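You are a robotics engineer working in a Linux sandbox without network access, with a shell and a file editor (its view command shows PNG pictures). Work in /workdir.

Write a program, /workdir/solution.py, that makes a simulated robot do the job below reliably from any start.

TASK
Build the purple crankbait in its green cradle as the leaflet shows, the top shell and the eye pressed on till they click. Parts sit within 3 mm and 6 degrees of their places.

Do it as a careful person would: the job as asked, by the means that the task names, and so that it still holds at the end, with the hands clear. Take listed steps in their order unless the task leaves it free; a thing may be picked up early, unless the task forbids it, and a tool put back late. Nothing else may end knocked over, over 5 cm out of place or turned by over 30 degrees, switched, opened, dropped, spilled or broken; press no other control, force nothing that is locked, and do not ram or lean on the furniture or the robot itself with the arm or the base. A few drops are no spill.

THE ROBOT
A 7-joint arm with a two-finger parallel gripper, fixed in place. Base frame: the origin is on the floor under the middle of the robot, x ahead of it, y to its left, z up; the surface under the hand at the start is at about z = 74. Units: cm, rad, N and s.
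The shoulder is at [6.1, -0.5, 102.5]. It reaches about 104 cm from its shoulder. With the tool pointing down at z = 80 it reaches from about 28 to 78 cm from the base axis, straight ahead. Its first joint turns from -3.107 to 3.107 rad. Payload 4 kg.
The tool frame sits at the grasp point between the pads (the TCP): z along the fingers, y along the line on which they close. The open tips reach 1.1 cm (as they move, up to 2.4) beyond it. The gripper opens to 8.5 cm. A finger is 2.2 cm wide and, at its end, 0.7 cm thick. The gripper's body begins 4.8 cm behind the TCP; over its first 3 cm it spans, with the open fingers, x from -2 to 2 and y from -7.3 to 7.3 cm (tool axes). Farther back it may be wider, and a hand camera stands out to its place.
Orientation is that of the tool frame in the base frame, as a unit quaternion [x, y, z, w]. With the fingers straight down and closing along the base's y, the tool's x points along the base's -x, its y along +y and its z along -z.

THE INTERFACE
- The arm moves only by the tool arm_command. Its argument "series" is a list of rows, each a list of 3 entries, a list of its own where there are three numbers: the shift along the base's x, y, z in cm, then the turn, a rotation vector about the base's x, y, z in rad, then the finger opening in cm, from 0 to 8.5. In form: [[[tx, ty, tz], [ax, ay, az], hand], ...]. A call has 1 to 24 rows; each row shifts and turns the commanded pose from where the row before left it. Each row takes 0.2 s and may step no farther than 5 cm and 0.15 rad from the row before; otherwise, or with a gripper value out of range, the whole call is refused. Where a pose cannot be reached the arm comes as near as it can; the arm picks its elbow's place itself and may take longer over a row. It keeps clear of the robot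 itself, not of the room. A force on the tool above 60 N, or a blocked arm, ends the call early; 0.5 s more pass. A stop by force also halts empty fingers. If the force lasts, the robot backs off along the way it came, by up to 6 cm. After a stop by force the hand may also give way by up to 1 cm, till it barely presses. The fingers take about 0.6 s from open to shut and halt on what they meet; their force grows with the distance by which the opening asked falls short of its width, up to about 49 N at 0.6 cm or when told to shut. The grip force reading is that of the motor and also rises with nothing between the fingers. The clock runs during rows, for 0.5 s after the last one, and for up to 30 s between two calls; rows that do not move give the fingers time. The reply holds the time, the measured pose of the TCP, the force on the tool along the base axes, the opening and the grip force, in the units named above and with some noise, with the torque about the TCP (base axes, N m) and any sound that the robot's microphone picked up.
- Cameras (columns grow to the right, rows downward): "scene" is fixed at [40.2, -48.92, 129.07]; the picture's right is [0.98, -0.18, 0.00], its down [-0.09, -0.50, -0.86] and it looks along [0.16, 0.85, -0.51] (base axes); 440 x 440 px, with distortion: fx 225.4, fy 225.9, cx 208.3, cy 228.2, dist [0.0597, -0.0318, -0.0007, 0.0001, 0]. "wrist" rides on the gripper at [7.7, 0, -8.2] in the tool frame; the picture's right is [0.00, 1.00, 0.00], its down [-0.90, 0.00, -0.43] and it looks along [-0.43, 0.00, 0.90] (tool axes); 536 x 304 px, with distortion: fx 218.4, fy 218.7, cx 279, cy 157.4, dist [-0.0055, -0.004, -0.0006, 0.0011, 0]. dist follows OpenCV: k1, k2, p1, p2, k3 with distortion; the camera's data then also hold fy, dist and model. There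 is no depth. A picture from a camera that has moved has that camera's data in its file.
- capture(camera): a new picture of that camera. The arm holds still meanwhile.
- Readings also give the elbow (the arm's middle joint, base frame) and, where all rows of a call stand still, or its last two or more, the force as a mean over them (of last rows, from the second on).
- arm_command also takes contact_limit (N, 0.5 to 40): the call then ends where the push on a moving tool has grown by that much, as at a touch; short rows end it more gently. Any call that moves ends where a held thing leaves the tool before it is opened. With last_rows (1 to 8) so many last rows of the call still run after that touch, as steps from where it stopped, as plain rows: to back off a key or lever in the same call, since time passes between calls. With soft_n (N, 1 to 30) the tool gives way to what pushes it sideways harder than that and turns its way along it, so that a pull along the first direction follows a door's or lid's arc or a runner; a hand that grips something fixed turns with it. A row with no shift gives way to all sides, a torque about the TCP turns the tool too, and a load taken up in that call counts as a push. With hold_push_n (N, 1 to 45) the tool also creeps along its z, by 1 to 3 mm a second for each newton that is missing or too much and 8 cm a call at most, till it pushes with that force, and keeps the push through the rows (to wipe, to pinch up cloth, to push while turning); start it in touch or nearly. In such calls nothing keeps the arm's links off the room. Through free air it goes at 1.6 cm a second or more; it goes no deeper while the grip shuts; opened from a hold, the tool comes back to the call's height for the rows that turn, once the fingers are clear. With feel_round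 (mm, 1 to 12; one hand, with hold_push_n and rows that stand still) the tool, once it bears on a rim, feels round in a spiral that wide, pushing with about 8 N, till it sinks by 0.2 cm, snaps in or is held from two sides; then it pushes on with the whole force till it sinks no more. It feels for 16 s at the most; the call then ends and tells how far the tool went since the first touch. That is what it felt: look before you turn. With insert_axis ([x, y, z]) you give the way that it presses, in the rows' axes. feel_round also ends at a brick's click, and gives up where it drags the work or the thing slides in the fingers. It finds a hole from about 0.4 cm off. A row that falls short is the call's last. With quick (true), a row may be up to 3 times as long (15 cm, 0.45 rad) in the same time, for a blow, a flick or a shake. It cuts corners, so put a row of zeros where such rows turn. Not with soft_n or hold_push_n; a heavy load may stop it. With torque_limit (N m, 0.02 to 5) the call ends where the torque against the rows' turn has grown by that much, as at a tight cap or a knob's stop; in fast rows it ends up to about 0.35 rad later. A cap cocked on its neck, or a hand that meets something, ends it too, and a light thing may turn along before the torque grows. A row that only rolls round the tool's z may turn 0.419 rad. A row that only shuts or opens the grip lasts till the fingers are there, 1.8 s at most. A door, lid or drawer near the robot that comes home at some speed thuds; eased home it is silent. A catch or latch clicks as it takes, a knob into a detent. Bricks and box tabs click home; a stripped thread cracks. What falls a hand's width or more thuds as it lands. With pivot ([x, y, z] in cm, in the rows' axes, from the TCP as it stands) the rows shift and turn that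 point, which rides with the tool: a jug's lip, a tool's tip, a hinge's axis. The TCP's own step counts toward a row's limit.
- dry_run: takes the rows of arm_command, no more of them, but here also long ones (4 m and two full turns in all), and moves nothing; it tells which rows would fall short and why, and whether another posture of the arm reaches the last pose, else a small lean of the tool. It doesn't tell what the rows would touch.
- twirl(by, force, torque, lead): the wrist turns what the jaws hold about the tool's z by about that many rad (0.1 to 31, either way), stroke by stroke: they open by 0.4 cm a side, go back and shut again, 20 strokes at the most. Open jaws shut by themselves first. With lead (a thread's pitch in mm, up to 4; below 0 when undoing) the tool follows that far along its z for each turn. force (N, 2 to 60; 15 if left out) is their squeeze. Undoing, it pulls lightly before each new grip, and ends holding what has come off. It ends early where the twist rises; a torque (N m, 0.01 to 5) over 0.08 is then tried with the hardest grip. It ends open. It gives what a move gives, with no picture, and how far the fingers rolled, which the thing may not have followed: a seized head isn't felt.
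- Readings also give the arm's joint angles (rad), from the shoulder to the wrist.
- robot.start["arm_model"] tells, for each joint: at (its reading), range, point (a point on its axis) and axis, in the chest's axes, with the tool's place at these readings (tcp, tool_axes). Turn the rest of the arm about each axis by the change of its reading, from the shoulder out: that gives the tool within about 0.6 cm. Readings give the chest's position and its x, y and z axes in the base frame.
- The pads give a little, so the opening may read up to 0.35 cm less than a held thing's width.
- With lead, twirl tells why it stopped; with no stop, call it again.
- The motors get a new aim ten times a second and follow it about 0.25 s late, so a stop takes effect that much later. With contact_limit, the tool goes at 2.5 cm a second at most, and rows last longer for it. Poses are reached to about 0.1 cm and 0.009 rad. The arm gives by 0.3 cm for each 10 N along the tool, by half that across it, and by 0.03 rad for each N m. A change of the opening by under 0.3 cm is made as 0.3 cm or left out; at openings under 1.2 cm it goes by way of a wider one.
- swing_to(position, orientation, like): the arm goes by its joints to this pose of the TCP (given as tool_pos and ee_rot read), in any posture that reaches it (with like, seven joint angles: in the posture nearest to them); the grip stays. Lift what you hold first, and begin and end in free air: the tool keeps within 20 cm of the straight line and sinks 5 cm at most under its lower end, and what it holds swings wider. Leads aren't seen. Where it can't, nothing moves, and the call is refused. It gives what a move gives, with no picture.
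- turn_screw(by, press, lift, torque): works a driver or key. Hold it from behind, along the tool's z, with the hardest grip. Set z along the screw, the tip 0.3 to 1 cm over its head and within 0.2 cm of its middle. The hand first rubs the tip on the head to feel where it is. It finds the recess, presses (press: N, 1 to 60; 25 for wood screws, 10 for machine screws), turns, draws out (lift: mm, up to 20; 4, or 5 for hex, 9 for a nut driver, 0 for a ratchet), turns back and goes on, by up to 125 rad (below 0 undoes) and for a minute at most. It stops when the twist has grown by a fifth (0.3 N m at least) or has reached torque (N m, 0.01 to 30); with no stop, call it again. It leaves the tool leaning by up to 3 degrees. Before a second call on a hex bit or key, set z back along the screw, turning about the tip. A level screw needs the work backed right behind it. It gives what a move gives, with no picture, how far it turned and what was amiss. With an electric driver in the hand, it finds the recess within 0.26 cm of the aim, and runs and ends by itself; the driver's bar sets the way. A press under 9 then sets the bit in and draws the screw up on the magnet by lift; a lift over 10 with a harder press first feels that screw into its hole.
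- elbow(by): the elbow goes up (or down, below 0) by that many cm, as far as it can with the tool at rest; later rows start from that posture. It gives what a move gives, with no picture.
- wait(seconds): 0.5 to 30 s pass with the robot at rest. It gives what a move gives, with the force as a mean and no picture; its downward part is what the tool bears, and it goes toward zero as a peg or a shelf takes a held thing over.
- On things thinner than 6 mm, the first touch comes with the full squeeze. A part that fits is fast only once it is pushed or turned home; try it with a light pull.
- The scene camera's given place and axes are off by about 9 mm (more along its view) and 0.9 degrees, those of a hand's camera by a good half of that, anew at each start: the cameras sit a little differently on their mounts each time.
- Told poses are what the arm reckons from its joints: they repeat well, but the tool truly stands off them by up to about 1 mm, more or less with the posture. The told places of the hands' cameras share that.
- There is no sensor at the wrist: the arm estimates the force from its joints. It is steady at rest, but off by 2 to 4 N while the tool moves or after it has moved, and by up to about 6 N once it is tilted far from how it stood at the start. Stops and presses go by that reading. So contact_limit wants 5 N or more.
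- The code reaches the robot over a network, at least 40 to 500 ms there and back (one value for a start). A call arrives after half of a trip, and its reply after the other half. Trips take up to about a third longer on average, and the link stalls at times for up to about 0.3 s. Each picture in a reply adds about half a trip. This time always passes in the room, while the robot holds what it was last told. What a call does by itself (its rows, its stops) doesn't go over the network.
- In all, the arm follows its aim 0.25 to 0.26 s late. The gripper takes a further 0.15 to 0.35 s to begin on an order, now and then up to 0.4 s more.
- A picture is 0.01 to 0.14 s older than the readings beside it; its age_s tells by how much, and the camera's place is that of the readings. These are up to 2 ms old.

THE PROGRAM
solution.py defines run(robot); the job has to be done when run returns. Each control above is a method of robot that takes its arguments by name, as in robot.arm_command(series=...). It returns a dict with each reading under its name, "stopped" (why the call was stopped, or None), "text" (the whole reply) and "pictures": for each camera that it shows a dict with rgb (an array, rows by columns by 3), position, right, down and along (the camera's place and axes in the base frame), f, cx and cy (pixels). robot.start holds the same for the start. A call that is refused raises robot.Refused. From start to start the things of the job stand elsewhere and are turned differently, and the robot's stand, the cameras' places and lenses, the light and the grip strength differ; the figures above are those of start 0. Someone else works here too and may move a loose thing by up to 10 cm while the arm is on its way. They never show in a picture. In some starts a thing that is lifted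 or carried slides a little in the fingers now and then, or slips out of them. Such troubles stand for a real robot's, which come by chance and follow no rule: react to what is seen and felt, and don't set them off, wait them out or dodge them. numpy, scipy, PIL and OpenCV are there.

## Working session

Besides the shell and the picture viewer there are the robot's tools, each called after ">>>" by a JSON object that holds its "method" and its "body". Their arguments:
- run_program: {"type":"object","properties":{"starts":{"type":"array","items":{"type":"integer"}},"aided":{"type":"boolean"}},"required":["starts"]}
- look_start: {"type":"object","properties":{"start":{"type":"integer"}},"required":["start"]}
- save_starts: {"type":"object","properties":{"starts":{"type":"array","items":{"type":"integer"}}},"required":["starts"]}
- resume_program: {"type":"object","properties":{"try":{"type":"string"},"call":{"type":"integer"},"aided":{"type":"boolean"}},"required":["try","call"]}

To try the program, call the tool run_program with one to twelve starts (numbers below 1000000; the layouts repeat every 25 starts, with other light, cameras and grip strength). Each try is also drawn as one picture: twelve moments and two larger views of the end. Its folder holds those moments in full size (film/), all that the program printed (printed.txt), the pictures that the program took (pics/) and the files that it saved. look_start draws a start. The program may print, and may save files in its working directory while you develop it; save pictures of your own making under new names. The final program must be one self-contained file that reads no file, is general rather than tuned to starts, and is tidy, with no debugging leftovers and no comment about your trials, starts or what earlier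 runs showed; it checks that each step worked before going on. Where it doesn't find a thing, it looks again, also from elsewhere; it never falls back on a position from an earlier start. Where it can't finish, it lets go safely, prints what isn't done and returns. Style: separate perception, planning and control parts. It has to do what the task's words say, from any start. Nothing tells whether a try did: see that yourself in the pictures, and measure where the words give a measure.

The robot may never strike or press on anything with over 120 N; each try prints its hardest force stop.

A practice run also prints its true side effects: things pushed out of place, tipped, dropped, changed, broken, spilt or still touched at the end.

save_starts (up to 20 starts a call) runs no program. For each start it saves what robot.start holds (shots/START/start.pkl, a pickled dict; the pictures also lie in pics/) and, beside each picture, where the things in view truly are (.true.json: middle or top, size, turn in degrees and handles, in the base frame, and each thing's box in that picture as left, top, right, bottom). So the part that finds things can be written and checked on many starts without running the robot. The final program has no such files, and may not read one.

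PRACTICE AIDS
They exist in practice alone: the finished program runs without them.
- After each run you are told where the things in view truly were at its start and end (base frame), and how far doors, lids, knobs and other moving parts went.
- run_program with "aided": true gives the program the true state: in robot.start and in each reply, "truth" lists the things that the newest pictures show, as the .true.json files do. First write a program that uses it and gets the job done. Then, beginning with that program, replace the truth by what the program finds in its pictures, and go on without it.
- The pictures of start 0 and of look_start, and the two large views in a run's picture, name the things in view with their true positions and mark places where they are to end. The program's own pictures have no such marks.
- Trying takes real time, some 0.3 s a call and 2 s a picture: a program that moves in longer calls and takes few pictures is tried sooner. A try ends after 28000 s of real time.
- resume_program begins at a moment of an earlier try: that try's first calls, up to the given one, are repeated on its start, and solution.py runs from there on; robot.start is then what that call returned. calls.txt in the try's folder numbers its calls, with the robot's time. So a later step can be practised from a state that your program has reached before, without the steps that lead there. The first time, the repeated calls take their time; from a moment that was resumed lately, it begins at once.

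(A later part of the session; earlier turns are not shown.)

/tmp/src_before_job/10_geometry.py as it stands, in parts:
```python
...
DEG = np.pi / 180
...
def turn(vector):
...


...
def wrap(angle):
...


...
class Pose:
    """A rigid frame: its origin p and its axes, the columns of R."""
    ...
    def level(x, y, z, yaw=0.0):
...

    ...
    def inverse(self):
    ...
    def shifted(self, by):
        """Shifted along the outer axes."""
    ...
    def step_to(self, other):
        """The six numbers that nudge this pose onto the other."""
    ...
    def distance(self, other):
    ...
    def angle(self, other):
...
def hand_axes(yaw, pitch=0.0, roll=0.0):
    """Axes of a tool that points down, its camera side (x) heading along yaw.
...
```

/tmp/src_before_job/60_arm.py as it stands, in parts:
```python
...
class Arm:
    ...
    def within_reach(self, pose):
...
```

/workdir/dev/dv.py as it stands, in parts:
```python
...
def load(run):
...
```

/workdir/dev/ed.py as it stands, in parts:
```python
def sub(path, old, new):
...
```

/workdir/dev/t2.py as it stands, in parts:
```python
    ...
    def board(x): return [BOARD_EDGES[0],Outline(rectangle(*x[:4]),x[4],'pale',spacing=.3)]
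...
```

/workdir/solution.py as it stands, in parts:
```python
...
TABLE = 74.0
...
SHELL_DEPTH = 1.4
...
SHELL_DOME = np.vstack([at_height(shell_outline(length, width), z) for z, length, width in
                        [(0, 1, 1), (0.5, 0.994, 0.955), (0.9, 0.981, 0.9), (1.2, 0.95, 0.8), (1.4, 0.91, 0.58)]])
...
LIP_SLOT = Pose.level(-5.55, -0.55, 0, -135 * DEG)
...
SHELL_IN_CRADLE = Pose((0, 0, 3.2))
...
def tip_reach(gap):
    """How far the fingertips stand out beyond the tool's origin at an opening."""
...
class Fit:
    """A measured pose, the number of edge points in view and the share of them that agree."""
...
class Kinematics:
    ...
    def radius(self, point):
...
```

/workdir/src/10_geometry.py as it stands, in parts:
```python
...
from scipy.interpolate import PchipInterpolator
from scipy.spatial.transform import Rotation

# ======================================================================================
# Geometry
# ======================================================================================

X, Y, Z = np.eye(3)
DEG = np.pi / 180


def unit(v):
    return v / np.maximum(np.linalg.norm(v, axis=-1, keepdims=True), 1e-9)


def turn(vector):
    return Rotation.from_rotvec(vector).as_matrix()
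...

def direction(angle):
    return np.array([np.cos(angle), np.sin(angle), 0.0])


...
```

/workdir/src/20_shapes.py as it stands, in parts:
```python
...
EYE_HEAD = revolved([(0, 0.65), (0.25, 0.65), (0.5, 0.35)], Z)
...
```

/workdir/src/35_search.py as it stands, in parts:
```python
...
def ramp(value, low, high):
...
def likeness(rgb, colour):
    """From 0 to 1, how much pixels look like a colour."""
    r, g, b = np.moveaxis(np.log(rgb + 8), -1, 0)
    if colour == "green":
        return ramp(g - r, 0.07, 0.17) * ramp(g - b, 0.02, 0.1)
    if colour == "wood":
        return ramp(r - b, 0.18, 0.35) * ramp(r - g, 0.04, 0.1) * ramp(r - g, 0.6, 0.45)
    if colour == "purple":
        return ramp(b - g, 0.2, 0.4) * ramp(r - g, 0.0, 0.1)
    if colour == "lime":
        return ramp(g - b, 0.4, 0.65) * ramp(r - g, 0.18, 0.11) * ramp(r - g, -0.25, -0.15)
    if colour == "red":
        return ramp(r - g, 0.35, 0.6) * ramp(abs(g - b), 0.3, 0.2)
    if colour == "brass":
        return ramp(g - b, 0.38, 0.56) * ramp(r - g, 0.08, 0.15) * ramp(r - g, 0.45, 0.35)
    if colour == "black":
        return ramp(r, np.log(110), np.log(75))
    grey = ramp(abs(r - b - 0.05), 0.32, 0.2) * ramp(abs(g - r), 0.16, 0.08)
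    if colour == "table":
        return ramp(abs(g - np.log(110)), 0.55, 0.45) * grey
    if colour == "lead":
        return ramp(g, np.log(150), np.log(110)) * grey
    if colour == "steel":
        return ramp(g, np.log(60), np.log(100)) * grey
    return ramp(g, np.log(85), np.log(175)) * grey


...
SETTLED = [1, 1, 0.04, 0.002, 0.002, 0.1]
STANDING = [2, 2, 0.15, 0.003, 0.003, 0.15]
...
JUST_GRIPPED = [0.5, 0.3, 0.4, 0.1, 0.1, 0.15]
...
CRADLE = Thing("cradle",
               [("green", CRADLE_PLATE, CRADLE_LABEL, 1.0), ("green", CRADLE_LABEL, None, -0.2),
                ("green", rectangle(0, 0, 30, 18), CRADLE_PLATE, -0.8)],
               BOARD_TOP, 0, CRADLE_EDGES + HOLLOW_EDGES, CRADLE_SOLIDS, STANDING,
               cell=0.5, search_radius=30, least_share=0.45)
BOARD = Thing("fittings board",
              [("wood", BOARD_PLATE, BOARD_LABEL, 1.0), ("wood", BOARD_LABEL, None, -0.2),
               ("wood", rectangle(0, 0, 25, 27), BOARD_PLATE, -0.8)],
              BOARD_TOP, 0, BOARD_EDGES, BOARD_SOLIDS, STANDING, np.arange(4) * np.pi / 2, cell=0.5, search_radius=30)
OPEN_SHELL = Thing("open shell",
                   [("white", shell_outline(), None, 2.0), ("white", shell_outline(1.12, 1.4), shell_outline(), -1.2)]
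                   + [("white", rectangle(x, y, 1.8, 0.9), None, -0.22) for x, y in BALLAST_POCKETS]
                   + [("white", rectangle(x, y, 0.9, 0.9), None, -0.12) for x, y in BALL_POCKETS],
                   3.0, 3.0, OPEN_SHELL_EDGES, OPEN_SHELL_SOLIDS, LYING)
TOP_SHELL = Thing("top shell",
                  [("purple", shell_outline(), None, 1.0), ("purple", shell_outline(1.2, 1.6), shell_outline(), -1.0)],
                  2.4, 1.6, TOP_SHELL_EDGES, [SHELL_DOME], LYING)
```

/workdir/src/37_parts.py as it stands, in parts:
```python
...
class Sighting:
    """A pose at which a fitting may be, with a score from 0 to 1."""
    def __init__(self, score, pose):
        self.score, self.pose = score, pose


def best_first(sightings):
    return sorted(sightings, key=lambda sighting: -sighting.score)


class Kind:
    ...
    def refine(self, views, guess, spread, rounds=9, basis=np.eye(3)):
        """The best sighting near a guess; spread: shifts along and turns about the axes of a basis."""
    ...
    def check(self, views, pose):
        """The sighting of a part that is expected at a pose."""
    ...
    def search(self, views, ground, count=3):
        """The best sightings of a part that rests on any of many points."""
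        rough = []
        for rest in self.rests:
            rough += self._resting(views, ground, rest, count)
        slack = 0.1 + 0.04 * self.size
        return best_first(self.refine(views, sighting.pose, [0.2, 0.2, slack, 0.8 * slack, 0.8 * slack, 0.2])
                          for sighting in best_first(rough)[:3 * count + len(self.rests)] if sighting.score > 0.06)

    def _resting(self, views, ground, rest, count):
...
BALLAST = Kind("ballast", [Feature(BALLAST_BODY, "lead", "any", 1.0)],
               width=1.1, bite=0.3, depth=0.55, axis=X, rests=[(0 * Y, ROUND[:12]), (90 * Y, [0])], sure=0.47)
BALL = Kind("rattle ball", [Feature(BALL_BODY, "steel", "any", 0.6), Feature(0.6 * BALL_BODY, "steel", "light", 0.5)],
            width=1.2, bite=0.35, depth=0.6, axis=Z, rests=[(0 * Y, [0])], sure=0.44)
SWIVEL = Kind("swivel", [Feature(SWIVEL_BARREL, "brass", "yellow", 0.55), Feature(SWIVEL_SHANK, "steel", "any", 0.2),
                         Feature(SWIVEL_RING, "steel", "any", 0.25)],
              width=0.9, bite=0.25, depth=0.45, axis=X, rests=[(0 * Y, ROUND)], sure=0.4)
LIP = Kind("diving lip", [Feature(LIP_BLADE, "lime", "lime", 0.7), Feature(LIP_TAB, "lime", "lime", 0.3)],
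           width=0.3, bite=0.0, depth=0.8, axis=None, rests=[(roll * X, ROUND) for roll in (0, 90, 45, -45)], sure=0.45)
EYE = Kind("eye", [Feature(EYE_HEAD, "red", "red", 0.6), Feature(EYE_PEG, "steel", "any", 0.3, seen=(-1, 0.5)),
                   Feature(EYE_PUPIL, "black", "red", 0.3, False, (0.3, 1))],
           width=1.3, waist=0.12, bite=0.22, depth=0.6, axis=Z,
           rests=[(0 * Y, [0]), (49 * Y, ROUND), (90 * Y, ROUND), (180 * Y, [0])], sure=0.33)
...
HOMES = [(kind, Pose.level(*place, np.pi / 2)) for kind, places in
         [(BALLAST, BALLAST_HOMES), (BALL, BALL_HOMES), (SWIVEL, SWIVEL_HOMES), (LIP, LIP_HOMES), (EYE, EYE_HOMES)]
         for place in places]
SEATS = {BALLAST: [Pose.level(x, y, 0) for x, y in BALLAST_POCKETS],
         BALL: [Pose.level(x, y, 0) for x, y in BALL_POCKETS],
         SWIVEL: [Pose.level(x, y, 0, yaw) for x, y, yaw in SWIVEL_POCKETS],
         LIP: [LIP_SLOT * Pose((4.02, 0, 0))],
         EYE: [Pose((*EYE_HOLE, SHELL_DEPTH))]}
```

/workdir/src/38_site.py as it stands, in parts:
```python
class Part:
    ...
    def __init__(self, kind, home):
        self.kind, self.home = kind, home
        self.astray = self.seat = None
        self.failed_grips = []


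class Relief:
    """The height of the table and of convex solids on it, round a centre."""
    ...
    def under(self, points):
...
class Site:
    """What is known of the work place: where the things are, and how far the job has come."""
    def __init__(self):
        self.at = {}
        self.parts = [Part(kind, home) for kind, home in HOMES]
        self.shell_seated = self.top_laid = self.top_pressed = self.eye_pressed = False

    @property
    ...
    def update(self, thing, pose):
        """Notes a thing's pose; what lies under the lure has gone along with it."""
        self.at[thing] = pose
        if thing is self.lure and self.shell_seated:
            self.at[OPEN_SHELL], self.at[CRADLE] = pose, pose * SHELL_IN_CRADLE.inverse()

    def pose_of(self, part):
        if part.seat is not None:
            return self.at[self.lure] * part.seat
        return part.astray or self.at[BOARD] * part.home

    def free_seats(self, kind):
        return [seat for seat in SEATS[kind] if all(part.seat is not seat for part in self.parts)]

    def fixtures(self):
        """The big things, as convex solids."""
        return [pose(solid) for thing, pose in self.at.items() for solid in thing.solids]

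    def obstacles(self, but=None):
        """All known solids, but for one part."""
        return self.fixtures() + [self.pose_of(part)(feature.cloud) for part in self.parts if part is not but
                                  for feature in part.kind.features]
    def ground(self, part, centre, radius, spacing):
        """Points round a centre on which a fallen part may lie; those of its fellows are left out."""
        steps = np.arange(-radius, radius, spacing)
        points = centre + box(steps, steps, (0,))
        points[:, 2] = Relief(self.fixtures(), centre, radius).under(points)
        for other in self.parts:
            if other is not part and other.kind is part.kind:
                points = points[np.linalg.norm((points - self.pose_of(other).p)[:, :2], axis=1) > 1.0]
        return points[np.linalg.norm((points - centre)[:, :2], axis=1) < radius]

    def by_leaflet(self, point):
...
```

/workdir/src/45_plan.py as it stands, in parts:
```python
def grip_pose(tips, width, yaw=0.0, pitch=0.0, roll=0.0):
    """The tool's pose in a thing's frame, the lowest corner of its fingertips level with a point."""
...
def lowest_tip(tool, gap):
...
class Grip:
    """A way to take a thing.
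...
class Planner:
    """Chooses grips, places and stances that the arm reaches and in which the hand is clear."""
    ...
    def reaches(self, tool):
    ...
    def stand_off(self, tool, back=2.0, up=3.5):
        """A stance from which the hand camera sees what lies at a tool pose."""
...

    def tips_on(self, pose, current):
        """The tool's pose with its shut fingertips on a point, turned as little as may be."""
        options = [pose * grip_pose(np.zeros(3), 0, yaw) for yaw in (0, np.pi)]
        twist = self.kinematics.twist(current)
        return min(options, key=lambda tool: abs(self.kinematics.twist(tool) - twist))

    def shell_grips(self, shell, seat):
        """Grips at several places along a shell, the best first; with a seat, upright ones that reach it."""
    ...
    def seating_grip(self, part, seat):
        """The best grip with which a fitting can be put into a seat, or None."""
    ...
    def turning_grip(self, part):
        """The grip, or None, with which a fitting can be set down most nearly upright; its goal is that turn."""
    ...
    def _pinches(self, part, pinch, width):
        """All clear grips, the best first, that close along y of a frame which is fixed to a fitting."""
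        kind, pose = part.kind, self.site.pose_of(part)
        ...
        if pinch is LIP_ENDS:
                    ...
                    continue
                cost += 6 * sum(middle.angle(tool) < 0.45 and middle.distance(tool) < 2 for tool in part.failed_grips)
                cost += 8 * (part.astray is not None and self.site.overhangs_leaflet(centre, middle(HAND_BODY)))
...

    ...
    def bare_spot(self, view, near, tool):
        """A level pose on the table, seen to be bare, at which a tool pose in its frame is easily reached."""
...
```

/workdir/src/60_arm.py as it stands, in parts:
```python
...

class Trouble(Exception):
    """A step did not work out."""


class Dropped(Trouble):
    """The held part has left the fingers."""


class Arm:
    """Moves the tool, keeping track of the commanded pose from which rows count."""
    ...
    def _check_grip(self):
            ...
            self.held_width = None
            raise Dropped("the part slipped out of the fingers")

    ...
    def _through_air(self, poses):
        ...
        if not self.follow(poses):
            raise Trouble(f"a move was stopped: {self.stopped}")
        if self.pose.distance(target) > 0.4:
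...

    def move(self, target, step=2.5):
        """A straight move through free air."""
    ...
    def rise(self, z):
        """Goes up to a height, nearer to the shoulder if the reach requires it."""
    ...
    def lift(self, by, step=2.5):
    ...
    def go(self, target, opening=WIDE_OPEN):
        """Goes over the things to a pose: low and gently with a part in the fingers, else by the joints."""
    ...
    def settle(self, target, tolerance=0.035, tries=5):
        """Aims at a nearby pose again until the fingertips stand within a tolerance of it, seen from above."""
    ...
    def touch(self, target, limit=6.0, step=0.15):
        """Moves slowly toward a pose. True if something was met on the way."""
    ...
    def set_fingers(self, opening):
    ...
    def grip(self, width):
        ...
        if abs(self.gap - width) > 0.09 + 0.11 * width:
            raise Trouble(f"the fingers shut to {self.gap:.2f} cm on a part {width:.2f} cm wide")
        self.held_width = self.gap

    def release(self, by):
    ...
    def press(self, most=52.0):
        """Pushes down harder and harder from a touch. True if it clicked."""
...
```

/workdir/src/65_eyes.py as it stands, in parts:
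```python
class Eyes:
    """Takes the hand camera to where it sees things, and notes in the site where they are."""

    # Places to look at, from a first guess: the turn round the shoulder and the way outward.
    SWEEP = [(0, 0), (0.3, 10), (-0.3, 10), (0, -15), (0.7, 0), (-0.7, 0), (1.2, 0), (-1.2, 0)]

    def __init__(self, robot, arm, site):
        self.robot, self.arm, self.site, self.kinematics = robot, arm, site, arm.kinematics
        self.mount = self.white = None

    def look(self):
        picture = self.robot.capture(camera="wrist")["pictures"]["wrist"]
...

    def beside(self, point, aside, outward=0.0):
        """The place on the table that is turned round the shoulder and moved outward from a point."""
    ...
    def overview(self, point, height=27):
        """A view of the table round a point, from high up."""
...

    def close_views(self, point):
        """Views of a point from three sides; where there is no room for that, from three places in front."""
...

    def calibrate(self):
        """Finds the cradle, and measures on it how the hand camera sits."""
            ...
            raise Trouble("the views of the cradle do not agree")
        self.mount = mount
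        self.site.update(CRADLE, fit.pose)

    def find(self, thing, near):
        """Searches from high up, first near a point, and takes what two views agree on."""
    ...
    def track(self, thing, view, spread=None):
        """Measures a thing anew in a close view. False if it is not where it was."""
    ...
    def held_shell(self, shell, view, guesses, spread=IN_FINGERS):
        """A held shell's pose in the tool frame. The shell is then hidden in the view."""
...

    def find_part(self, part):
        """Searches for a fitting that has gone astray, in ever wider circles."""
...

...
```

```bash
cd /workdir; cat > src/70_hands.py <<'EOF'


class Hands:
    """Picks things up, brings them to their places and feels how they sit."""

    def __init__(self, arm, eyes, planner, site):
        self.arm, self.eyes, self.planner, self.site = arm, eyes, planner, site
        self.load = self.taken_at = None

    def _take_up(self, load, width):
        self.arm.grip(width)
        self.load, self.taken_at = load, self.arm.pose
        self.arm.lift(1.5, 0.5)

    def let_go(self, by):
        self.load = None
        self.arm.release(by)
        self.arm.lift(3.0, 1.0)

    def empty(self):
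        """After a trouble: puts what is held back where it was taken, or notes where it fell."""
        try:
            if self.arm.held_width is not None:
                self.arm.go(self.taken_at.shifted(2.5 * Z))
                self.arm.touch(self.taken_at.shifted(-2 * Z))
        except Trouble:
            if self.arm.held_width is not None:
                self.arm.touch(self.arm.aim.shifted(Z * (TABLE - self.arm.aim.p[2])), step=0.4)
        if self.load is not None:
            self.site.left_at(self.load, self.arm.pose(Z * tip_reach(self.arm.gap)))
            self.let_go(1.0)

    def approach(self, thing, tool, opening):
        """Goes to where the hand can take something, and measures the thing in whose frame the tool is given."""
        self.arm.go(self.planner.stand_off(self.site.at[thing] * tool, up=4), opening)
        view = self.eyes.look()
        if not self.eyes.track(thing, view):
            raise Trouble(f"the {thing.name} is not where it was")
        return view

    def take_shell(self, shell, seat):
        """Picks a shell up so that it reaches a seat, after moving it nearer if need be. Gives the hold."""
        hold = self._grasp_shell(shell, seat)
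        if hold is None:
            self.set_aside(shell)
            hold = self._grasp_shell(shell, seat)
        if hold is None:
            raise Trouble(f"no grip on the {shell.name} reaches its seat")
        return hold

    def set_aside(self, shell):
        """Moves a shell to a bare place on the table that is well within reach."""
        table = self.eyes.table_view(self.site.at[shell].p)
        hold = self._grasp_shell(shell, None)
        if hold is None:
            raise Trouble(f"the {shell.name} cannot be gripped")
        lying = Pose(-Z * shell.solids[0][:, 2].min())
        goal = self.planner.bare_spot(table, self.arm.pose, lying * hold.inverse()) * lying
        self.arm.go((goal * hold.inverse()).shifted(4 * Z))
        hold = self.eyes.held_shell(shell, self.eyes.look(), [hold])
        self._set_down(goal * hold.inverse())
        self.site.update(shell, goal)

    def _set_down(self, tool):
        self.arm.move(tool.shifted(2 * Z))
        self.arm.touch(tool.shifted(-1.0 * Z))
        self.let_go(1.3)

    def _grasp_shell(self, shell, seat):
        """Tries the grips on a shell in turn. Gives its pose in the tool frame, or None."""
        for grip in self.planner.shell_grips(shell, seat)[:3 if seat else 6]:
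            self.approach(shell, grip.tool, grip.span + 0.7)
            pose = self.site.at[shell]
            self.arm.move(self.arm.kinematics.within_reach((pose * grip.tool).shifted(2.2 * Z)))
            try:
                self._straddle(shell, grip)
                hold = self.arm.pose.inverse() * pose
                self._take_up(shell, grip.width)
            except Missed:
                self.arm.set_fingers(grip.span + 0.5)
                self.arm.lift(3.0)
                continue
            # A skew grip turns the shell in line with the fingers, wholly or in part.
            skew, pivot = wrap(2 * grip.tool.yaw) / 2, grip.tool(Z * tip_reach(grip.width)) * X
            guesses = [hold * Pose.level(*pivot, skew * share) * Pose(-pivot) for share in (0, 0.5, 1)]
            return self.eyes.held_shell(shell, self.eyes.look(), guesses, JUST_GRIPPED)
        return None

    def _straddle(self, shell, grip):
        """Lowers the fingers on both sides of a shell, less widely opened if something is in their way."""
        pose = self.site.at[shell]
        for narrow in (False, True):
            if narrow:
                self.arm.lift(0.4)
                self.arm.set_fingers(grip.span + 0.2)
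            self.arm.touch(pose * grip.tool, step=0.3)
            if lowest_tip(pose.inverse() * self.arm.pose, self.arm.gap) < self.planner.SHELL_TIPS[shell][2]:
                return
        raise Missed(f"the fingers do not get down beside the {shell.name}")

    def take_part(self, part, grip):
        """Picks a fitting up. Gives its pose in the tool frame."""
        if part.astray is None:
            view = self.approach(BOARD, part.home * grip.tool, grip.span)
            if part.kind.check([view], self.site.pose_of(part)).score < 0.7 * part.kind.sure:
                part.astray = self.site.pose_of(part)
                raise Trouble(f"a {part.kind.name} is not at its place on the board")
        pose = self.site.pose_of(part)
        tool = pose * grip.tool
        if part.astray is None:
            self.arm.move(tool.shifted(3.2 * Z))
            self.arm.settle(tool)
        else:
            self.arm.go(tool.shifted(5 * Z), grip.span)
            self.arm.settle(tool.shifted(3.2 * Z))
            self.arm.touch(tool)
        part.astray = pose
        part.tried_grips.append(tool)
        miss = tool.step_to(self.arm.pose)[:3] * [1, 0, 1]
        try:
            if np.linalg.norm(miss) > 0.3:
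                raise Missed(f"the fingers do not get down beside a {part.kind.name}")
            self._take_up(part, grip.width)
        except Missed:
            self.arm.set_fingers(grip.span)
            self.arm.lift(3.0, 1.0)
            raise
        part.tried_grips.clear()
        return grip.hold.shifted(-miss)

    def turn_part(self, part):
        """Sets a fitting down on the bare table, more nearly upright than it lay."""
        grip = self.planner.turning_grip(part)
        if grip is None:
            raise Trouble(f"a {part.kind.name} lies where it cannot be gripped")
        table = self.eyes.table_view(part.astray.p)
        hold = self.take_part(part, grip)
        lowest = min(grip.goal(part.kind.cloud)[:, 2].min(), lowest_tip(grip.goal * hold.inverse(), grip.width))
        lying = grip.goal.shifted(-Z * lowest)
        goal = self.planner.bare_spot(table, self.arm.pose, lying * hold.inverse()) * lying
        self.arm.go((goal * hold.inverse()).shifted(4 * Z))
        self._set_down(goal * hold.inverse())
        self.site.left_at(part, goal.p)

    def bring(self, base, stance, hold):
        """Carries the load to a stance, given by the pose of its base, and measures that. Gives the hold."""
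        for _ in range(3):
            self.arm.go(stance(self.site.at[base]))
            view = self.eyes.look()
            if isinstance(self.load, Thing):
                hold = self.eyes.held_shell(self.load, view, [hold])
            if self.eyes.track(base, view, STANDING if base is CRADLE else SETTLED):
                return hold
            self.eyes.find(base, self.site.at[base].p)
        raise Trouble(f"the {base.name} is not seen from close by")

    def lower(self, goal, hold, start, shifts, low_enough):
        """Lowers the load from a height over its goal, with one shift after another while it catches.

        True if it came low enough; else it is left in touch where it came lowest.
        """
        heights = []
        self.arm.move((goal * hold.inverse()).shifted(Z * (start + 1.8)))
        for k, shift in enumerate(shifts):
            if isinstance(self.load, Thing) and k % 3 == 0:
                self.arm.move((goal * hold.inverse()).shifted(Z * (start + 0.2)))
                hold = self.eyes.held_shell(self.load, self.eyes.look(), [hold])
            heights.append(self._touch_down(goal * Pose((*shift, 0)) * hold.inverse(), start))
            if heights[-1] < low_enough:
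                return True
        lowest = np.argmin(heights + 0.3 * np.linalg.norm(shifts, axis=1))
        return self._touch_down(goal * Pose((*shifts[lowest], 0)) * hold.inverse(), start) < low_enough

    def _touch_down(self, tool, start):
        """How far above a pose the tool is stopped on its way down."""
        self.arm.settle(tool.shifted(Z * start))
        self.arm.touch(tool.shifted(-0.7 * Z))
        return self.arm.pose.p[2] - tool.p[2]

    def feel(self, spot, start=2.4):
        """Sets the shut fingertips down on a spot. Gives how far above it they touch."""
        tool = self.planner.tips_on(spot, self.arm.pose)
        if self.arm.pose.distance(tool) > 8 or self.arm.pose.angle(tool) > 0.6:
            self.arm.go(tool.shifted(4 * Z), 0)
        if self.arm.opening > 0:
            self.arm.set_fingers(0)
        self.arm.move(tool.shifted(Z * start))
        self.arm.touch(tool.shifted(-0.7 * Z))
        return self.arm.pose.p[2] - tool.p[2]

    def height_at(self, spot):
        height = self.feel(spot)
        self.arm.lift(2.6)
        return height
EOF
cat > src/80_job.py <<'EOF'


# ======================================================================================
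# The job
# ======================================================================================

def rings(*radii):
    return [radius * direction(k * np.pi / 4)[:2] for radius in radii for k in (0, 4, 2, 6, 1, 5, 3, 7)]


# Shifts, in a part's own frame, that are tried in turn where it catches on the rim of its seat.
LENGTHWISE = [(x, 0) for x in (0, 0.13, -0.13, 0.26, -0.26, 0.4, -0.4)]
SHIFTS = {
    OPEN_SHELL: [(0, 0)] + rings(0.2),
    BALLAST: LENGTHWISE, BALL: LENGTHWISE[:3], SWIVEL: LENGTHWISE,
    LIP: [(x, y) for xs, ys in [((0, 0.2), (0, 0.06, -0.06)), ((0.1,), (0.12, -0.12, 0.19, -0.19)),
                                ((0.4,), (0, 0.07, -0.07))] for x in xs for y in ys],
    TOP_SHELL: [LIP_SLOT.R[:2, :2] @ (along, across) for along, acrosses in
                [(0, (0.04, 0.1, -0.02, 0.07, 0.01, 0.16, -0.08)), (0.12, (0.07, 0)), (-0.12, (0.07, 0))]
                for across in acrosses],
    EYE: [(0, 0)] + rings(0.11, 0.22, 0.33)}


class Job:
    """Does the next step that is still open, and after a trouble looks at everything anew."""

    MOST_TROUBLES = 16

    def __init__(self, robot):
        self.site, self.arm = Site(), Arm(robot)
        self.eyes = Eyes(robot, self.arm, self.site)
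        self.planner = Planner(self.arm.kinematics, self.site)
        self.hands = Hands(self.arm, self.eyes, self.planner, self.site)
        self.failures = (Trouble, robot.Refused)
        self.clicks_before_eye = 0
        self.shaken = False

    def build(self):
        for _ in range(self.MOST_TROUBLES):
            try:
                self.hands.empty()
                self.survey()
                while self.site.undone():
                    self.next_step()
                return
            except self.failures as trouble:
                print(f"Trouble: {trouble}")
                if isinstance(trouble, Hopeless):
                    return

    def withdraw(self):
        """Lets go of anything that is held and takes the hand clear of the work."""
        for step in (self.hands.empty, self.hands.empty, lambda: self.arm.rise(TABLE + 22)):
            try:
                step()
            except self.failures as trouble:
                print(f"Trouble: {trouble}")

    def survey(self):
        site, eyes = self.site, self.eyes
        if not eyes.calibrated:
            eyes.calibrate()
        elif not site.shell_seated:
            eyes.find(CRADLE, site.at[CRADLE].p)
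        cradle = site.at[CRADLE].p
        for thing, aside, outward in [(TOP_SHELL, 0.48, 10), (OPEN_SHELL, 0.52, 10), (BOARD, -0.45, 0)]:
            if thing is not OPEN_SHELL or not site.top_laid:
                eyes.find(thing, site.at[thing].p if thing in site.at else eyes.beside(cradle, aside, outward))
            if thing is TOP_SHELL and site.top_shell_in_the_way():
                self.shaken = True
                self.hands.set_aside(TOP_SHELL)

    def next_step(self):
        site = self.site
        waiting = [part for part in site.parts if part.seat is None]
        if not site.shell_seated:
            self.seat_open_shell()
        elif waiting and (waiting[0].kind is not EYE or site.top_pressed):
            self.seat_fitting(waiting[0])
        elif not site.top_laid:
            if self.fittings_sit_well():
                self.lay_top_shell()
        elif not site.top_pressed:
            self.press_top_shell()
        else:
            self.press_eye()

    def look_at_lure(self):
        """A close view of the lure, in which its pose is measured anew."""
        lure = self.site.lure
        self.arm.go(self.planner.stand_off(self.planner.tips_on(self.site.at[lure], self.arm.pose), 0, 8))
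        view = self.eyes.look()
        if not self.eyes.track(lure, view, SETTLED):
            raise Trouble(f"the {lure.name} is not where it was")
        return view

    def seat_open_shell(self):
        site, hands = self.site, self.hands
        hold = hands.take_shell(OPEN_SHELL, site.at[CRADLE] * SHELL_IN_CRADLE)
        hold = hands.bring(CRADLE, lambda base: self.planner.stand_off(base * SHELL_IN_CRADLE * hold.inverse()), hold)
        goal = site.at[CRADLE] * SHELL_IN_CRADLE
        hands.lower(goal, hold, 1.0, SHIFTS[OPEN_SHELL], 0.2)
        hands.let_go(1.0)
        site.update(OPEN_SHELL, goal)
        heights = [hands.height_at(goal * Pose((x, 0, 0))) for x in (-3, 2)]
        self.look_at_lure()
        pose = site.at[OPEN_SHELL]
        if np.abs(heights).max() > 0.3 or pose.distance(goal) > 0.45 or pose.angle(goal) > 3 * DEG:
            raise Trouble("the open shell does not sit in the cradle")
        site.face_z = goal.p[2] + np.mean(heights)
        site.update(OPEN_SHELL, pose)

    def seat_fitting(self, part):
        site, hands, kind = self.site, self.hands, part.kind
        if part.astray is not None and self.found_in_seat(part):
            return
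        seat = site.free_seats(kind)[0]
        grip = self.planner.seating_grip(part, seat)
        part.attempts += 1
        if part.attempts > 12:
            raise Hopeless(f"a {kind.name} cannot be brought into its seat")
        if grip is None:
            return hands.turn_part(part)
        hold = hands.take_part(part, grip)
        tool = grip.goal * hold.inverse()
        hands.bring(site.lure, lambda base: self.planner.stand_off(base * tool, 0 if kind is LIP else 1), hold)
        goal = site.at[site.lure] * grip.goal
        # The fingers may come down on the shell first; the part then drops the rest of the way.
        fingers_first = max(0, -lowest_tip(hold.inverse(), kind.width)) * (kind is not LIP)
        hands.lower(goal, hold, kind.depth + 0.35, SHIFTS[kind], (fingers_first + kind.depth) / 2)
        hands.let_go(0.4)
        site.left_at(part, goal.p)
        if self.sits_in(kind, seat):
            part.astray, part.seat = None, seat

    def found_in_seat(self, part):
        """Finds a fitting that is astray. True if it has fallen into a seat of its kind."""
        site, kind = self.site, part.kind
        while True:
            self.eyes.find_part(part)
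            lure = site.at[site.lure]
            seats = [seat for other in SEATS for seat in site.free_seats(other)
                     if (other is EYE) == site.top_laid and level_distance(lure(seat.p), part.astray.p) < 0.6]
            if not seats:
                return False
            if seats[0] in SEATS[kind] and self.sits_in(kind, seats[0]):
                part.astray, part.seat = None, seats[0]
                return True
            # An empty pocket can look like a grey part.
            if kind not in (BALLAST, BALL) or self.hands.height_at(lure * seats[0]) > 0.25:
                self.eyes.find_part(part)
                return False
            part.not_at.append(part.astray.p)

    def sits_in(self, kind, seat):
        """Whether a fitting sits home in a seat, by feel and by sight."""
        pose = self.site.at[self.site.lure] * seat
        if kind in (BALLAST, BALL, SWIVEL) and not -0.3 < self.hands.height_at(pose) - kind.depth < 0.17:
            return False
        return kind in (BALLAST, BALL) or self.eyes.shows_seated(kind, pose)

    def fittings_sit_well(self):
        """Looks the filled shell over before it is closed; a part that is amiss counts as astray."""
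        view = self.look_at_lure()
        inside = [part for part in self.site.parts if part.seat is not None]
        for part in inside:
            pose = self.site.pose_of(part)
            doubtful = self.shaken or part.kind.check([view], pose).score < part.kind.sure
            if doubtful and not self.sits_in(part.kind, part.seat):
                self.site.left_at(part, pose.p)
        self.shaken = False
        return all(part.seat is not None for part in inside)

    def lay_top_shell(self):
        site, hands = self.site, self.hands
        hold = hands.take_shell(TOP_SHELL, site.at[OPEN_SHELL])
        hold = hands.bring(OPEN_SHELL, lambda base: self.planner.stand_aside(base * hold.inverse()), hold)
        hands.lower(site.at[OPEN_SHELL], hold, 1.2, SHIFTS[TOP_SHELL], 0.36)
        hands.let_go(1.0)
        site.update(TOP_SHELL, site.at[OPEN_SHELL])
        seen = self.eyes.track(TOP_SHELL, self.eyes.look(), STANDING)
        if not seen or level_distance(site.at[TOP_SHELL].p, site.at[OPEN_SHELL].p) > 0.6:
            raise Trouble("the top shell does not lie on the open shell")
        site.top_laid = True
        site.update(TOP_SHELL, site.at[OPEN_SHELL])

    def press_top_shell(self):
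        site, clicks = self.site, self.arm.clicks
        for x in (-0.6, -3.8, 2.6, -0.6):
            if self.hands.feel(site.at[TOP_SHELL] * Pose((x, 0, SHELL_DEPTH))) < 0.8:
                self.arm.press()
            self.arm.lift(2.0)
            if self.arm.clicks > clicks:
                site.top_pressed, self.clicks_before_eye = True, self.arm.clicks
                return
        site.top_laid = False
        raise Trouble("the top shell did not click")

    def press_eye(self):
        eye = self.site.parts[-1]
        pose = self.site.pose_of(eye)
        height = self.hands.feel(pose * Pose(Z * EYE_HEAD[:, 2].max()))
        if self.arm.clicks == self.clicks_before_eye and height > -0.3:
            self.arm.press()
        self.arm.lift(2.0)
        if not self.sits_in(EYE, eye.seat):
            self.site.left_at(eye, pose.p)
            raise Trouble("the eye is not in its hole")
        if self.arm.clicks == self.clicks_before_eye:
            raise Trouble("the eye did not click")
        self.site.eye_pressed = True


def run(robot):
    job = Job(robot)
    try:
        job.build()
    finally:
        job.withdraw()
    undone = job.site.undone()
    print(f"Not done: {'; '.join(undone)}." if undone else "The crankbait is built.")
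EOF
python - <<'EOF'
exec(open('/workdir/dev/ed.py').read())
sub('src/10_geometry.py','''def direction(angle):''','''def level_distance(a, b):
    return np.linalg.norm((a - b)[..., :2], axis=-1)


def direction(angle):''')
sub('src/35_search.py','''ramp(g, np.log(150), np.log(110)) * grey''','''ramp(g, np.log(150), np.log(110)) * ramp(g - b, 0.09, 0.04) * grey''')
sub('src/38_site.py','''        self.failed_grips = []
''','''        self.tried_grips, self.not_at, self.attempts = [], [], 0
''')
sub('src/45_plan.py','part.failed_grips','part.tried_grips')
sub('src/38_site.py','''        self.shell_seated = self.top_laid = self.top_pressed = self.eye_pressed = False
''','''        self.face_z = None  # the felt height of the open shell's face, once it is in the cradle
        self.top_laid = self.top_pressed = self.eye_pressed = False

    @property
    def shell_seated(self):
        return self.face_z is not None
''')
sub('src/38_site.py','''        self.at[thing] = pose
        if thing is self.lure and self.shell_seated:
            self.at[OPEN_SHELL], self.at[CRADLE] = pose, pose * SHELL_IN_CRADLE.inverse()
''','''        if thing is self.lure and self.shell_seated:
            pose = Pose.level(*pose.p[:2], self.face_z, pose.yaw)
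            self.at[OPEN_SHELL], self.at[CRADLE] = pose, pose * SHELL_IN_CRADLE.inverse()
        self.at[thing] = pose

    def left_at(self, load, point):
        """Notes where a shell or a fitting left the fingers."""
        if isinstance(load, Part):
            load.astray, load.seat, load.not_at = Pose(point), None, []
        else:
            self.at[load] = Pose(np.r_[point[:2], TABLE + load.frame_z], self.at[load].R)

    def top_shell_in_the_way(self):
        """Whether the top shell lies loose on the cradle or on the fittings board."""
        points = self.at[TOP_SHELL](SHELL_DOME)
        plates = [self.at[thing](thing.solids[0]) for thing in (CRADLE, BOARD) if thing in self.at]
        return self.shell_seated and not self.top_laid and np.any(Relief(plates, points[0], 20).under(points) > TABLE)
''')
sub('src/38_site.py','''        for other in self.parts:
            if other is not part and other.kind is part.kind:
                points = points[np.linalg.norm((points - self.pose_of(other).p)[:, :2], axis=1) > 1.0]
        return points[np.linalg.norm((points - centre)[:, :2], axis=1) < radius]
''','''        return points[(level_distance(points, centre) < radius) & self.may_be_at(part, points)]

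    def may_be_at(self, part, points):
        """Which points are neither ruled out for a part nor taken by one of its fellows."""
        taken = [self.pose_of(other).p for other in self.parts
                 if other.kind is part.kind and other.astray is None] + part.not_at
        return np.all([level_distance(points, place) > 0.9 for place in taken], axis=0)

    def made_places(self, part):
        """The poses of the stands and free seats that are made for a part's kind."""
        return ([self.at[BOARD] * home for kind, home in HOMES if kind is part.kind]
                + [self.at[self.lure] * seat for seat in self.free_seats(part.kind)])
''')
sub('src/38_site.py','''on which a fallen part may lie; those of its fellows are left out."""''','''on which a fallen part may lie."""''')
sub('src/45_plan.py','''    def tips_on(self, pose, current):
        """The tool's pose with its shut fingertips on a point, turned as little as may be."""
        options = [pose * grip_pose(np.zeros(3), 0, yaw) for yaw in (0, np.pi)]
        twist = self.kinematics.twist(current)
        return min(options, key=lambda tool: abs(self.kinematics.twist(tool) - twist))
''','''    def stand_aside(self, tool):
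        """A stance beside a tool pose, from which the camera sees past a held shell."""
        side = min((tool.R[:, 1], -tool.R[:, 1]), key=lambda side: self.kinematics.radius(tool.p + side))
        return self.stand_off(tool.shifted(6 * side), 3)

    def tips_on(self, spot, current):
        """The tool's pose with its shut fingertips on a spot, as upright and as little turned as may be."""
        for pitch in np.arange(0, 41, 4) * DEG:
            options = [spot * grip_pose(np.sign(lean) * direction(yaw), 0, yaw, lean)
                       for yaw in (0, np.pi) for lean in {pitch, -min(pitch, 0.45)}]
            options = [tool for tool in options if self.reaches(tool)]
            if options:
                return min(options, key=current.angle)
        raise Trouble("the lure is out of reach")
''')
sub('src/60_arm.py','''class Trouble(Exception):
    """A step did not work out."""


class Dropped(Trouble):
    """The held part has left the fingers."""


''','')
sub('src/60_arm.py','raise Dropped(','raise Trouble(')
sub('src/60_arm.py','raise Trouble(f"the fingers shut','raise Missed(f"the fingers shut')
sub('src/10_geometry.py','''from scipy.spatial.transform import Rotation
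''','''from scipy.spatial.transform import Rotation


class Trouble(Exception):
    """A step did not work out."""


class Missed(Trouble):
    """The fingers did not get hold of a thing."""


class Hopeless(Trouble):
    """There is no way left to finish the job."""

''')
sub('src/65_eyes.py','''        self.mount = self.white = None
''','''        self.mount = self.white = None
        self.calibrated = False
''')
sub('src/65_eyes.py','''        self.mount = mount
''','''        self.mount, self.calibrated = mount, True
''')
sub('src/65_eyes.py','''    def close_views(self, point):''','''    def table_view(self, point):
        """A view of the table between the robot and a point."""
        azimuth = self.kinematics.azimuth(point)
        self.arm.go(Pose(self.kinematics.place(azimuth, 45, TABLE + 25), hand_axes(azimuth, 15 * DEG)))
        return self.look()

    def close_views(self, point):''')
s=open('/workdir/src/65_eyes.py').read(); s=s[:s.index('    def find_part')]+'''    def shows_seated(self, kind, pose):
        """Whether close views show a fitting at the pose of its seat."""
        views = self.close_views(pose.p)
        sighting = kind.refine(views, pose, [0.2, 0.2, 0.1, 0.05, 0.05, 0.08])
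        if kind is SWIVEL and kind.check(views, pose * Pose.level(0, 0, 0, np.pi)).score > sighting.score:
            return False
        return sighting.score > kind.sure and level_distance(sighting.pose.p, pose.p) < 0.3

    def find_part(self, part):
        """Searches for a fitting that has gone astray, in ever wider circles."""
        best = Sighting(0, None)
        for place in self._likely_places(part):
            best = best_first([best] + self._sightings(part, self.close_views(place), place, 3.5, 0.2))[0]
            if best.score > part.kind.sure:
                break
        if best.score < 0.6 * part.kind.sure:
            raise Hopeless(f"a {part.kind.name} was not found")
        part.astray = best.pose

    def _likely_places(self, part):
        """Yields where a part was left, unless it fell from there, and then what wide views suggest."""
        last, places = part.astray.p, []
        if last[2] < TABLE + 5.5:
            yield last
        for aside, outward in self.PART_SWEEP:
            centre = self.beside(last, aside, outward)
            views = [self.overview(self.beside(centre, side), 20) for side in (-0.13, 0.13)]
            for sighting in self._sightings(part, views, centre, 19, 0.3):
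                place = sighting.pose.p
                if sighting.score > 0.45 * part.kind.sure and all(level_distance(place, p) > 2 for p in places):
                    places.append(place)
                    yield place

    def _sightings(self, part, views, centre, radius, spacing):
        """Where views may show a part within a radius of a centre, the likeliest first."""
        found = part.kind.search(views, self.site.ground(part, centre, radius, spacing))
        found += [part.kind.check(views, pose).favoured() for pose in self.site.made_places(part)
                  if level_distance(pose.p, centre) < radius]
        return best_first(sighting for sighting in found if self.site.may_be_at(part, sighting.pose.p))
'''
s=s.replace('''(1.2, 0), (-1.2, 0)]

    def __init__''','''(1.2, 0), (-1.2, 0)]
    PART_SWEEP = [(0, 0), (0, -22), (0.4, 0), (-0.4, 0), (0, 20), (0.55, -22), (-0.55, -22), (0.8, 0), (-0.8, 0),
                  (0.35, 20), (-0.35, 20), (1.1, -22), (-1.1, -22), (0.7, 20), (-0.7, 20), (1.2, 0), (-1.2, 0)]

    def __init__''')
open('/workdir/src/65_eyes.py','w').write(s)
sub('src/37_parts.py','''        self.score, self.pose = score, pose
''','''        self.score, self.pose = score, pose

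    def favoured(self):
        """The same with a higher score, for a pose in which the part is sure to lie still."""
        return Sighting(1.1 * self.score, self.pose)
''')
sub('src/37_parts.py','''        slack = 0.1 + 0.04 * self.size
        return best_first(self.refine(views, sighting.pose, [0.2, 0.2, slack, 0.8 * slack, 0.8 * slack, 0.2])
                          for sighting in best_first(rough)[:3 * count + len(self.rests)] if sighting.score > 0.06)
''','''        level = best_first(self.refine(views, sighting.pose, [0.2, 0.2, 0, 0, 0, 0.2], 6).favoured()
                           for sighting in best_first(rough)[:2 * count + len(self.rests)] if sighting.score > 0.06)
        slack = 0.1 + 0.04 * self.size
        return level + [self.refine(views, sighting.pose, [0.2, 0.2, slack, 0.8 * slack, 0.8 * slack, 0.2])
                        for sighting in level[:4]]
''')
EOF
cat > dev/wrap.py <<'EOF'



import pickle as _pickle, traceback as _tb, time as _time, builtins as _b
np.set_printoptions(suppress=True, precision=2, linewidth=170)
def show(p): return '%s y%.0f p%.0f r%.0f'%(np.round(p.p,2),p.yaw/DEG,np.arcsin(np.clip(p.R[2,0],-1,1))/DEG,np.arctan2(p.R[2,1],p.R[2,2])/DEG)
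def _s(x):
    if isinstance(x,Pose): return show(x)
    if isinstance(x,(Thing,Kind)): return x.name
    if isinstance(x,Part): return x.kind.name+('@'+show(x.astray) if x.astray else '')
    if isinstance(x,Grip): return 'Grip(c%.1f %s w%.2f s%.2f hold %s)'%(x.cost,show(x.tool),x.width,x.span,show(x.hold.inverse()))
    if isinstance(x,Sighting): return 'S(%.2f %s)'%(x.score,show(x.pose))
    if isinstance(x,Fit): return 'Fit(%.2f %d %s)'%(x.share,x.count,show(x.pose))
    if isinstance(x,(float,np.floating)): return '%.2f'%x
    if isinstance(x,(bool,np.bool_,int)) or x is None or isinstance(x,np.ndarray) and x.size<7: return str(x)
    if isinstance(x,list) and x and isinstance(x[0],(Sighting,Fit)): return ' '.join(_s(y) for y in x[:3])
    return '.'
STACK=[]
def _trace(cls,*names,enter=False):
    for name in names:
        def mk(f,name):
            def g(self,*a,**k):
                head='  '*len(STACK)+name+'('+', '.join(_s(x) for x in a)+')'
                if enter: SPY.log.write('>> '+head+'\n')
                STACK.append(name+' '+next((_s(x).split('@')[0] for x in a if isinstance(x,(Thing,Kind,Part))),'')); t=_time.process_time()
                try: r=f(self,*a,**k)
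                finally: STACK.pop()
                if not enter or r is not None: SPY.log.write('>> %s = %s [%.1fs]\n'%(head,_s(r),_time.process_time()-t))
                return r
            return g
        setattr(cls,name,mk(getattr(cls,name),name))
_trace(Job,'survey','seat_open_shell','seat_fitting','found_in_seat','fittings_sit_well','lay_top_shell','press_top_shell','press_eye',enter=True)
_trace(Job,'sits_in'); _trace(Hands,'set_aside','turn_part',enter=True); _trace(Hands,'_grasp_shell','take_part','bring','_touch_down','feel')
_trace(Eyes,'find','find_part',enter=True); _trace(Eyes,'_sightings','_bears_fittings','shows_seated','track','held_shell'); _trace(Planner,'seating_grip','turning_grip','bare_spot'); _trace(Arm,'press')
def _quiet(cls,name,parents):
    f=getattr(cls,name)
    def g(self,*a,**k):
        r=f(self,*a,**k)
        if STACK and STACK[-1].split()[0] in parents: SPY.log.write('>> %s%s %s %s d%s\n'%('  '*len(STACK),name,self.name,_s(r),a[1].step_to(r.pose)))
        return r
    setattr(cls,name,g)
_quiet(Thing,'fit',('track','held_shell','find')); _trace(Thing,'candidates'); _quiet(Kind,'refine',('shows_seated','take_part','fittings_sit_well','_bears_fittings'))
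class _Spy:
    def __init__(s, robot):
        s._r=robot; s.start=robot.start; s.Refused=robot.Refused; s.caps=[]; s.last=robot.start; s.n=0; s.log=open('log.txt','w'); s.truth=robot.start.get('truth')
    def __getattr__(s, name):
        f=getattr(s._r,name)
        def g(**kw):
            try: r=f(**kw)
            except s._r.Refused as e:
                s.log.write(f'   REFUSED {name} {e}\n'); raise
            s.n+=1
            if name=='capture':
                p=dict(r['pictures'][kw['camera']]); p['rgb']=cv2.imencode('.png',np.asarray(p['rgb']))[1]
                s.truth=r.get('truth')
                s.caps.append(dict(n=s.n,cam=kw['camera'],pic=p,truth=r.get('truth'),read={k:v for k,v in s.last.items() if k not in('pictures','truth','text')}))
                note(tag='/'.join(x.strip() for x in STACK),mount=JOB.eyes.mount,white=JOB.eyes.white,**{k.name:v for k,v in JOB.site.at.items()})
                s.log.write(f'{s.n} capture #{len(s.caps)-1}\n')
            elif 'tool_pos' in r:
                s.last=r
                known=('time_s','tool_pos','ee_rot','contact_force','moment','finger_gap','gripper_force','joint','elbow','chest')
                extra=[l for l in r['text'].split('\n') if not l.startswith(known)]
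                o={k:v for k,v in kw.items() if k not in('series','like','position','orientation')}
                if 'series' in kw: o['d']=np.round(np.sum([x[0] for x in kw['series']],0),2).tolist(); o['g']=round(kw['series'][-1][2],2)
                s.log.write(f"{s.n} {name[:5]} t{r['time_s']} {o} p{r['tool_pos']} F{r['contact_force']} gap {r['finger_gap']}/{r['gripper_force']} q3 {r['joint angles'][2]} q7 {r['joint angles'][6]} {' | '.join(x[:130] for x in extra)}\n")
            s.log.flush()
            return r
        return g
_run=run; _init=Job.__init__
def _new(self,robot):
    global JOB
    JOB=self; _init(self,robot)
Job.__init__=_new
def run(robot):
    global print, SPY
    SPY=spy=_Spy(robot)
    def print(*a):
        t=' '.join(str(x) for x in a); spy.log.write('>> PRINT '+t+'\n'); _b.print(f'[{spy.n}]',t)
    try: _run(spy)
    except Exception: _b.print(_tb.format_exc()[-900:]); spy.log.write('>> CRASH '+_tb.format_exc())
    finally: _pickle.dump(spy.caps,open('caps.pkl','wb')); spy.log.close()
def note(**kw): SPY.caps[-1].update({k:(('pose',v.p,v.R) if isinstance(v,Pose) else v) for k,v in kw.items()})
EOF
cat > dev/mk.sh <<'EOF'
#!/bin/bash
cd /workdir; cat src/*.py dev/wrap.py $@ > solution.py; python -c "exec(open('solution.py').read())"
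EOF
dev/mk.sh; python -m pyflakes solution.py 2>&1 | head; OMP_NUM_THREADS=1 python dev/t7.py | grep ballast
```

```text
python3.13: No module named pyflakes
('empty home', 'ballast') 12 low [0. 0. 0.] [ 2.  3. 11.] med 0.00 high [0. 0.] off [-0.     0.004] [0.002 0.   ]
('empty seat', 'ballast') 24 low [0.039 0.047 0.055] [ 9. 11.  1.] med 0.12 high [0.248 0.25 ] off [0. 0.] [0. 0.]
('home', 'ballast') 24 low [0.638 0.649 0.662] [4. 8. 1.] med 0.70 high [0.738 0.748] off [-0.061  0.01 ] [0.015 0.01 ]
('seat', 'ballast') 23 low [0.693 0.72  0.726] [2. 3. 0.] med 0.76 high [0.786 0.794] off [0.002 0.006] [0.037 0.04 ]
```

>>> {"method": "run_program", "body": {"starts": [1,3]}}

```text
start 1: the program ran to its end; ended at 663 s after 384 calls; force stops 0; side effects: crankbait does not stay where it was left; picture: runs/015_start1/film.png
truly, at the start (base frame, cm): lure cradle middle [53.8, -5.3, 75.2], turned -73.0 degrees; open lure shell middle [54.2, 26.3, 76.7], turned -110.0 degrees; rattle ball middle [51.2, -29.6, 76.5], turned 8.0 degrees; rattle ball middle [52.0, -34.6, 76.5], turned 8.0 degrees; rattle ball middle [52.7, -39.5, 76.5], turned 8.0 degrees; lead ballast middle [63.3, -27.8, 76.7], turned 8.0 degrees; lead ballast middle [64.0, -32.8, 76.7], turned 8.0 degrees; brass swivel middle [56.7, -28.8, 76.5], turned 8.0 degrees; brass swivel middle [57.4, -33.8, 76.5], turned 8.0 degrees; brass swivel middle [58.1, -38.7, 76.5], turned 8.0 degrees; diving lip middle [66.2, -39.1, 77.2], turned 8.0 degrees; top lure shell middle [62.6, 27.5, 76.4], turned 67.0 degrees; crankbait eye middle [55.4, -43.1, 76.3], turned -82.0 degrees
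truly, at the end (base frame, cm): lure cradle middle [53.8, -5.3, 75.2], turned -73.0 degrees; open lure shell middle [54.0, -5.3, 76.7], turned -73.0 degrees; brass swivel middle [51.7, 2.6, 77.2], turned 107.0 degrees; brass swivel middle [51.4, -5.0, 77.2], turned -162.0 degrees; brass swivel middle [56.3, -13.1, 77.2], turned -73.0 degrees; diving lip middle [48.7, 1.4, 77.2], turned 152.0 degrees; top lure shell middle [54.0, -5.3, 77.9], turned -73.0 degrees; crankbait eye middle [52.3, 0.7, 78.6], turned -163.0 degrees; shell board middle [57.1, 23.4, 75.3], turned -110.0 degrees; crankbait leaflet middle [85.5, -16.9, 87.3], turned -86.0 degrees; fittings board middle [59.2, -34.5, 75.2], turned -82.0 degrees
[384] The crankbait is built.

start 3: the program ran to its end; ended at 705 s after 437 calls; force stops 0; side effects: none; picture: runs/015_start3/film.png
truly, at the start (base frame, cm): lure cradle middle [41.1, -48.3, 75.2], turned -61.0 degrees; open lure shell middle [50.5, -23.5, 76.5], turned 72.0 degrees; rattle ball middle [22.2, -56.0, 76.5], turned -48.0 degrees; rattle ball middle [18.5, -59.4, 76.5], turned -48.0 degrees; rattle ball middle [14.8, -62.7, 76.5], turned -48.0 degrees; lead ballast middle [30.4, -65.1, 76.7], turned -48.0 degrees; lead ballast middle [26.6, -68.5, 76.7], turned -48.0 degrees; brass swivel middle [25.9, -60.2, 76.5], turned -48.0 degrees; brass swivel middle [22.2, -63.5, 76.5], turned -48.0 degrees; brass swivel middle [18.5, -66.8, 76.5], turned -48.0 degrees; diving lip middle [22.6, -73.7, 77.2], turned -48.0 degrees; top lure shell middle [64.3, -25.0, 76.5], turned -101.0 degrees; crankbait eye middle [13.3, -67.0, 76.3], turned -138.0 degrees; fittings board middle [22.5, -65.4, 75.2], turned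 -138.0 degrees
truly, at the end (base frame, cm): lure cradle middle [41.1, -48.3, 75.2], turned -61.0 degrees; open lure shell middle [41.3, -48.4, 76.7], turned -61.0 degrees; brass swivel middle [37.5, -41.1, 77.2], turned 119.0 degrees; brass swivel middle [38.7, -48.5, 77.2], turned -152.0 degrees; diving lip middle [34.9, -42.8, 77.2], turned 164.0 degrees; top lure shell middle [41.3, -48.4, 77.9], turned -61.0 degrees; crankbait eye middle [38.5, -42.8, 78.6], turned -152.0 degrees; crankbait leaflet middle [63.4, -62.8, 87.3], turned -134.0 degrees; fittings board middle [22.6, -65.4, 75.2], turned -138.0 degrees; shell board middle [59.4, -24.1, 75.3], turned -101.0 degrees
[71] Trouble: the part slipped out of the fingers
[437] The crankbait is built.
```

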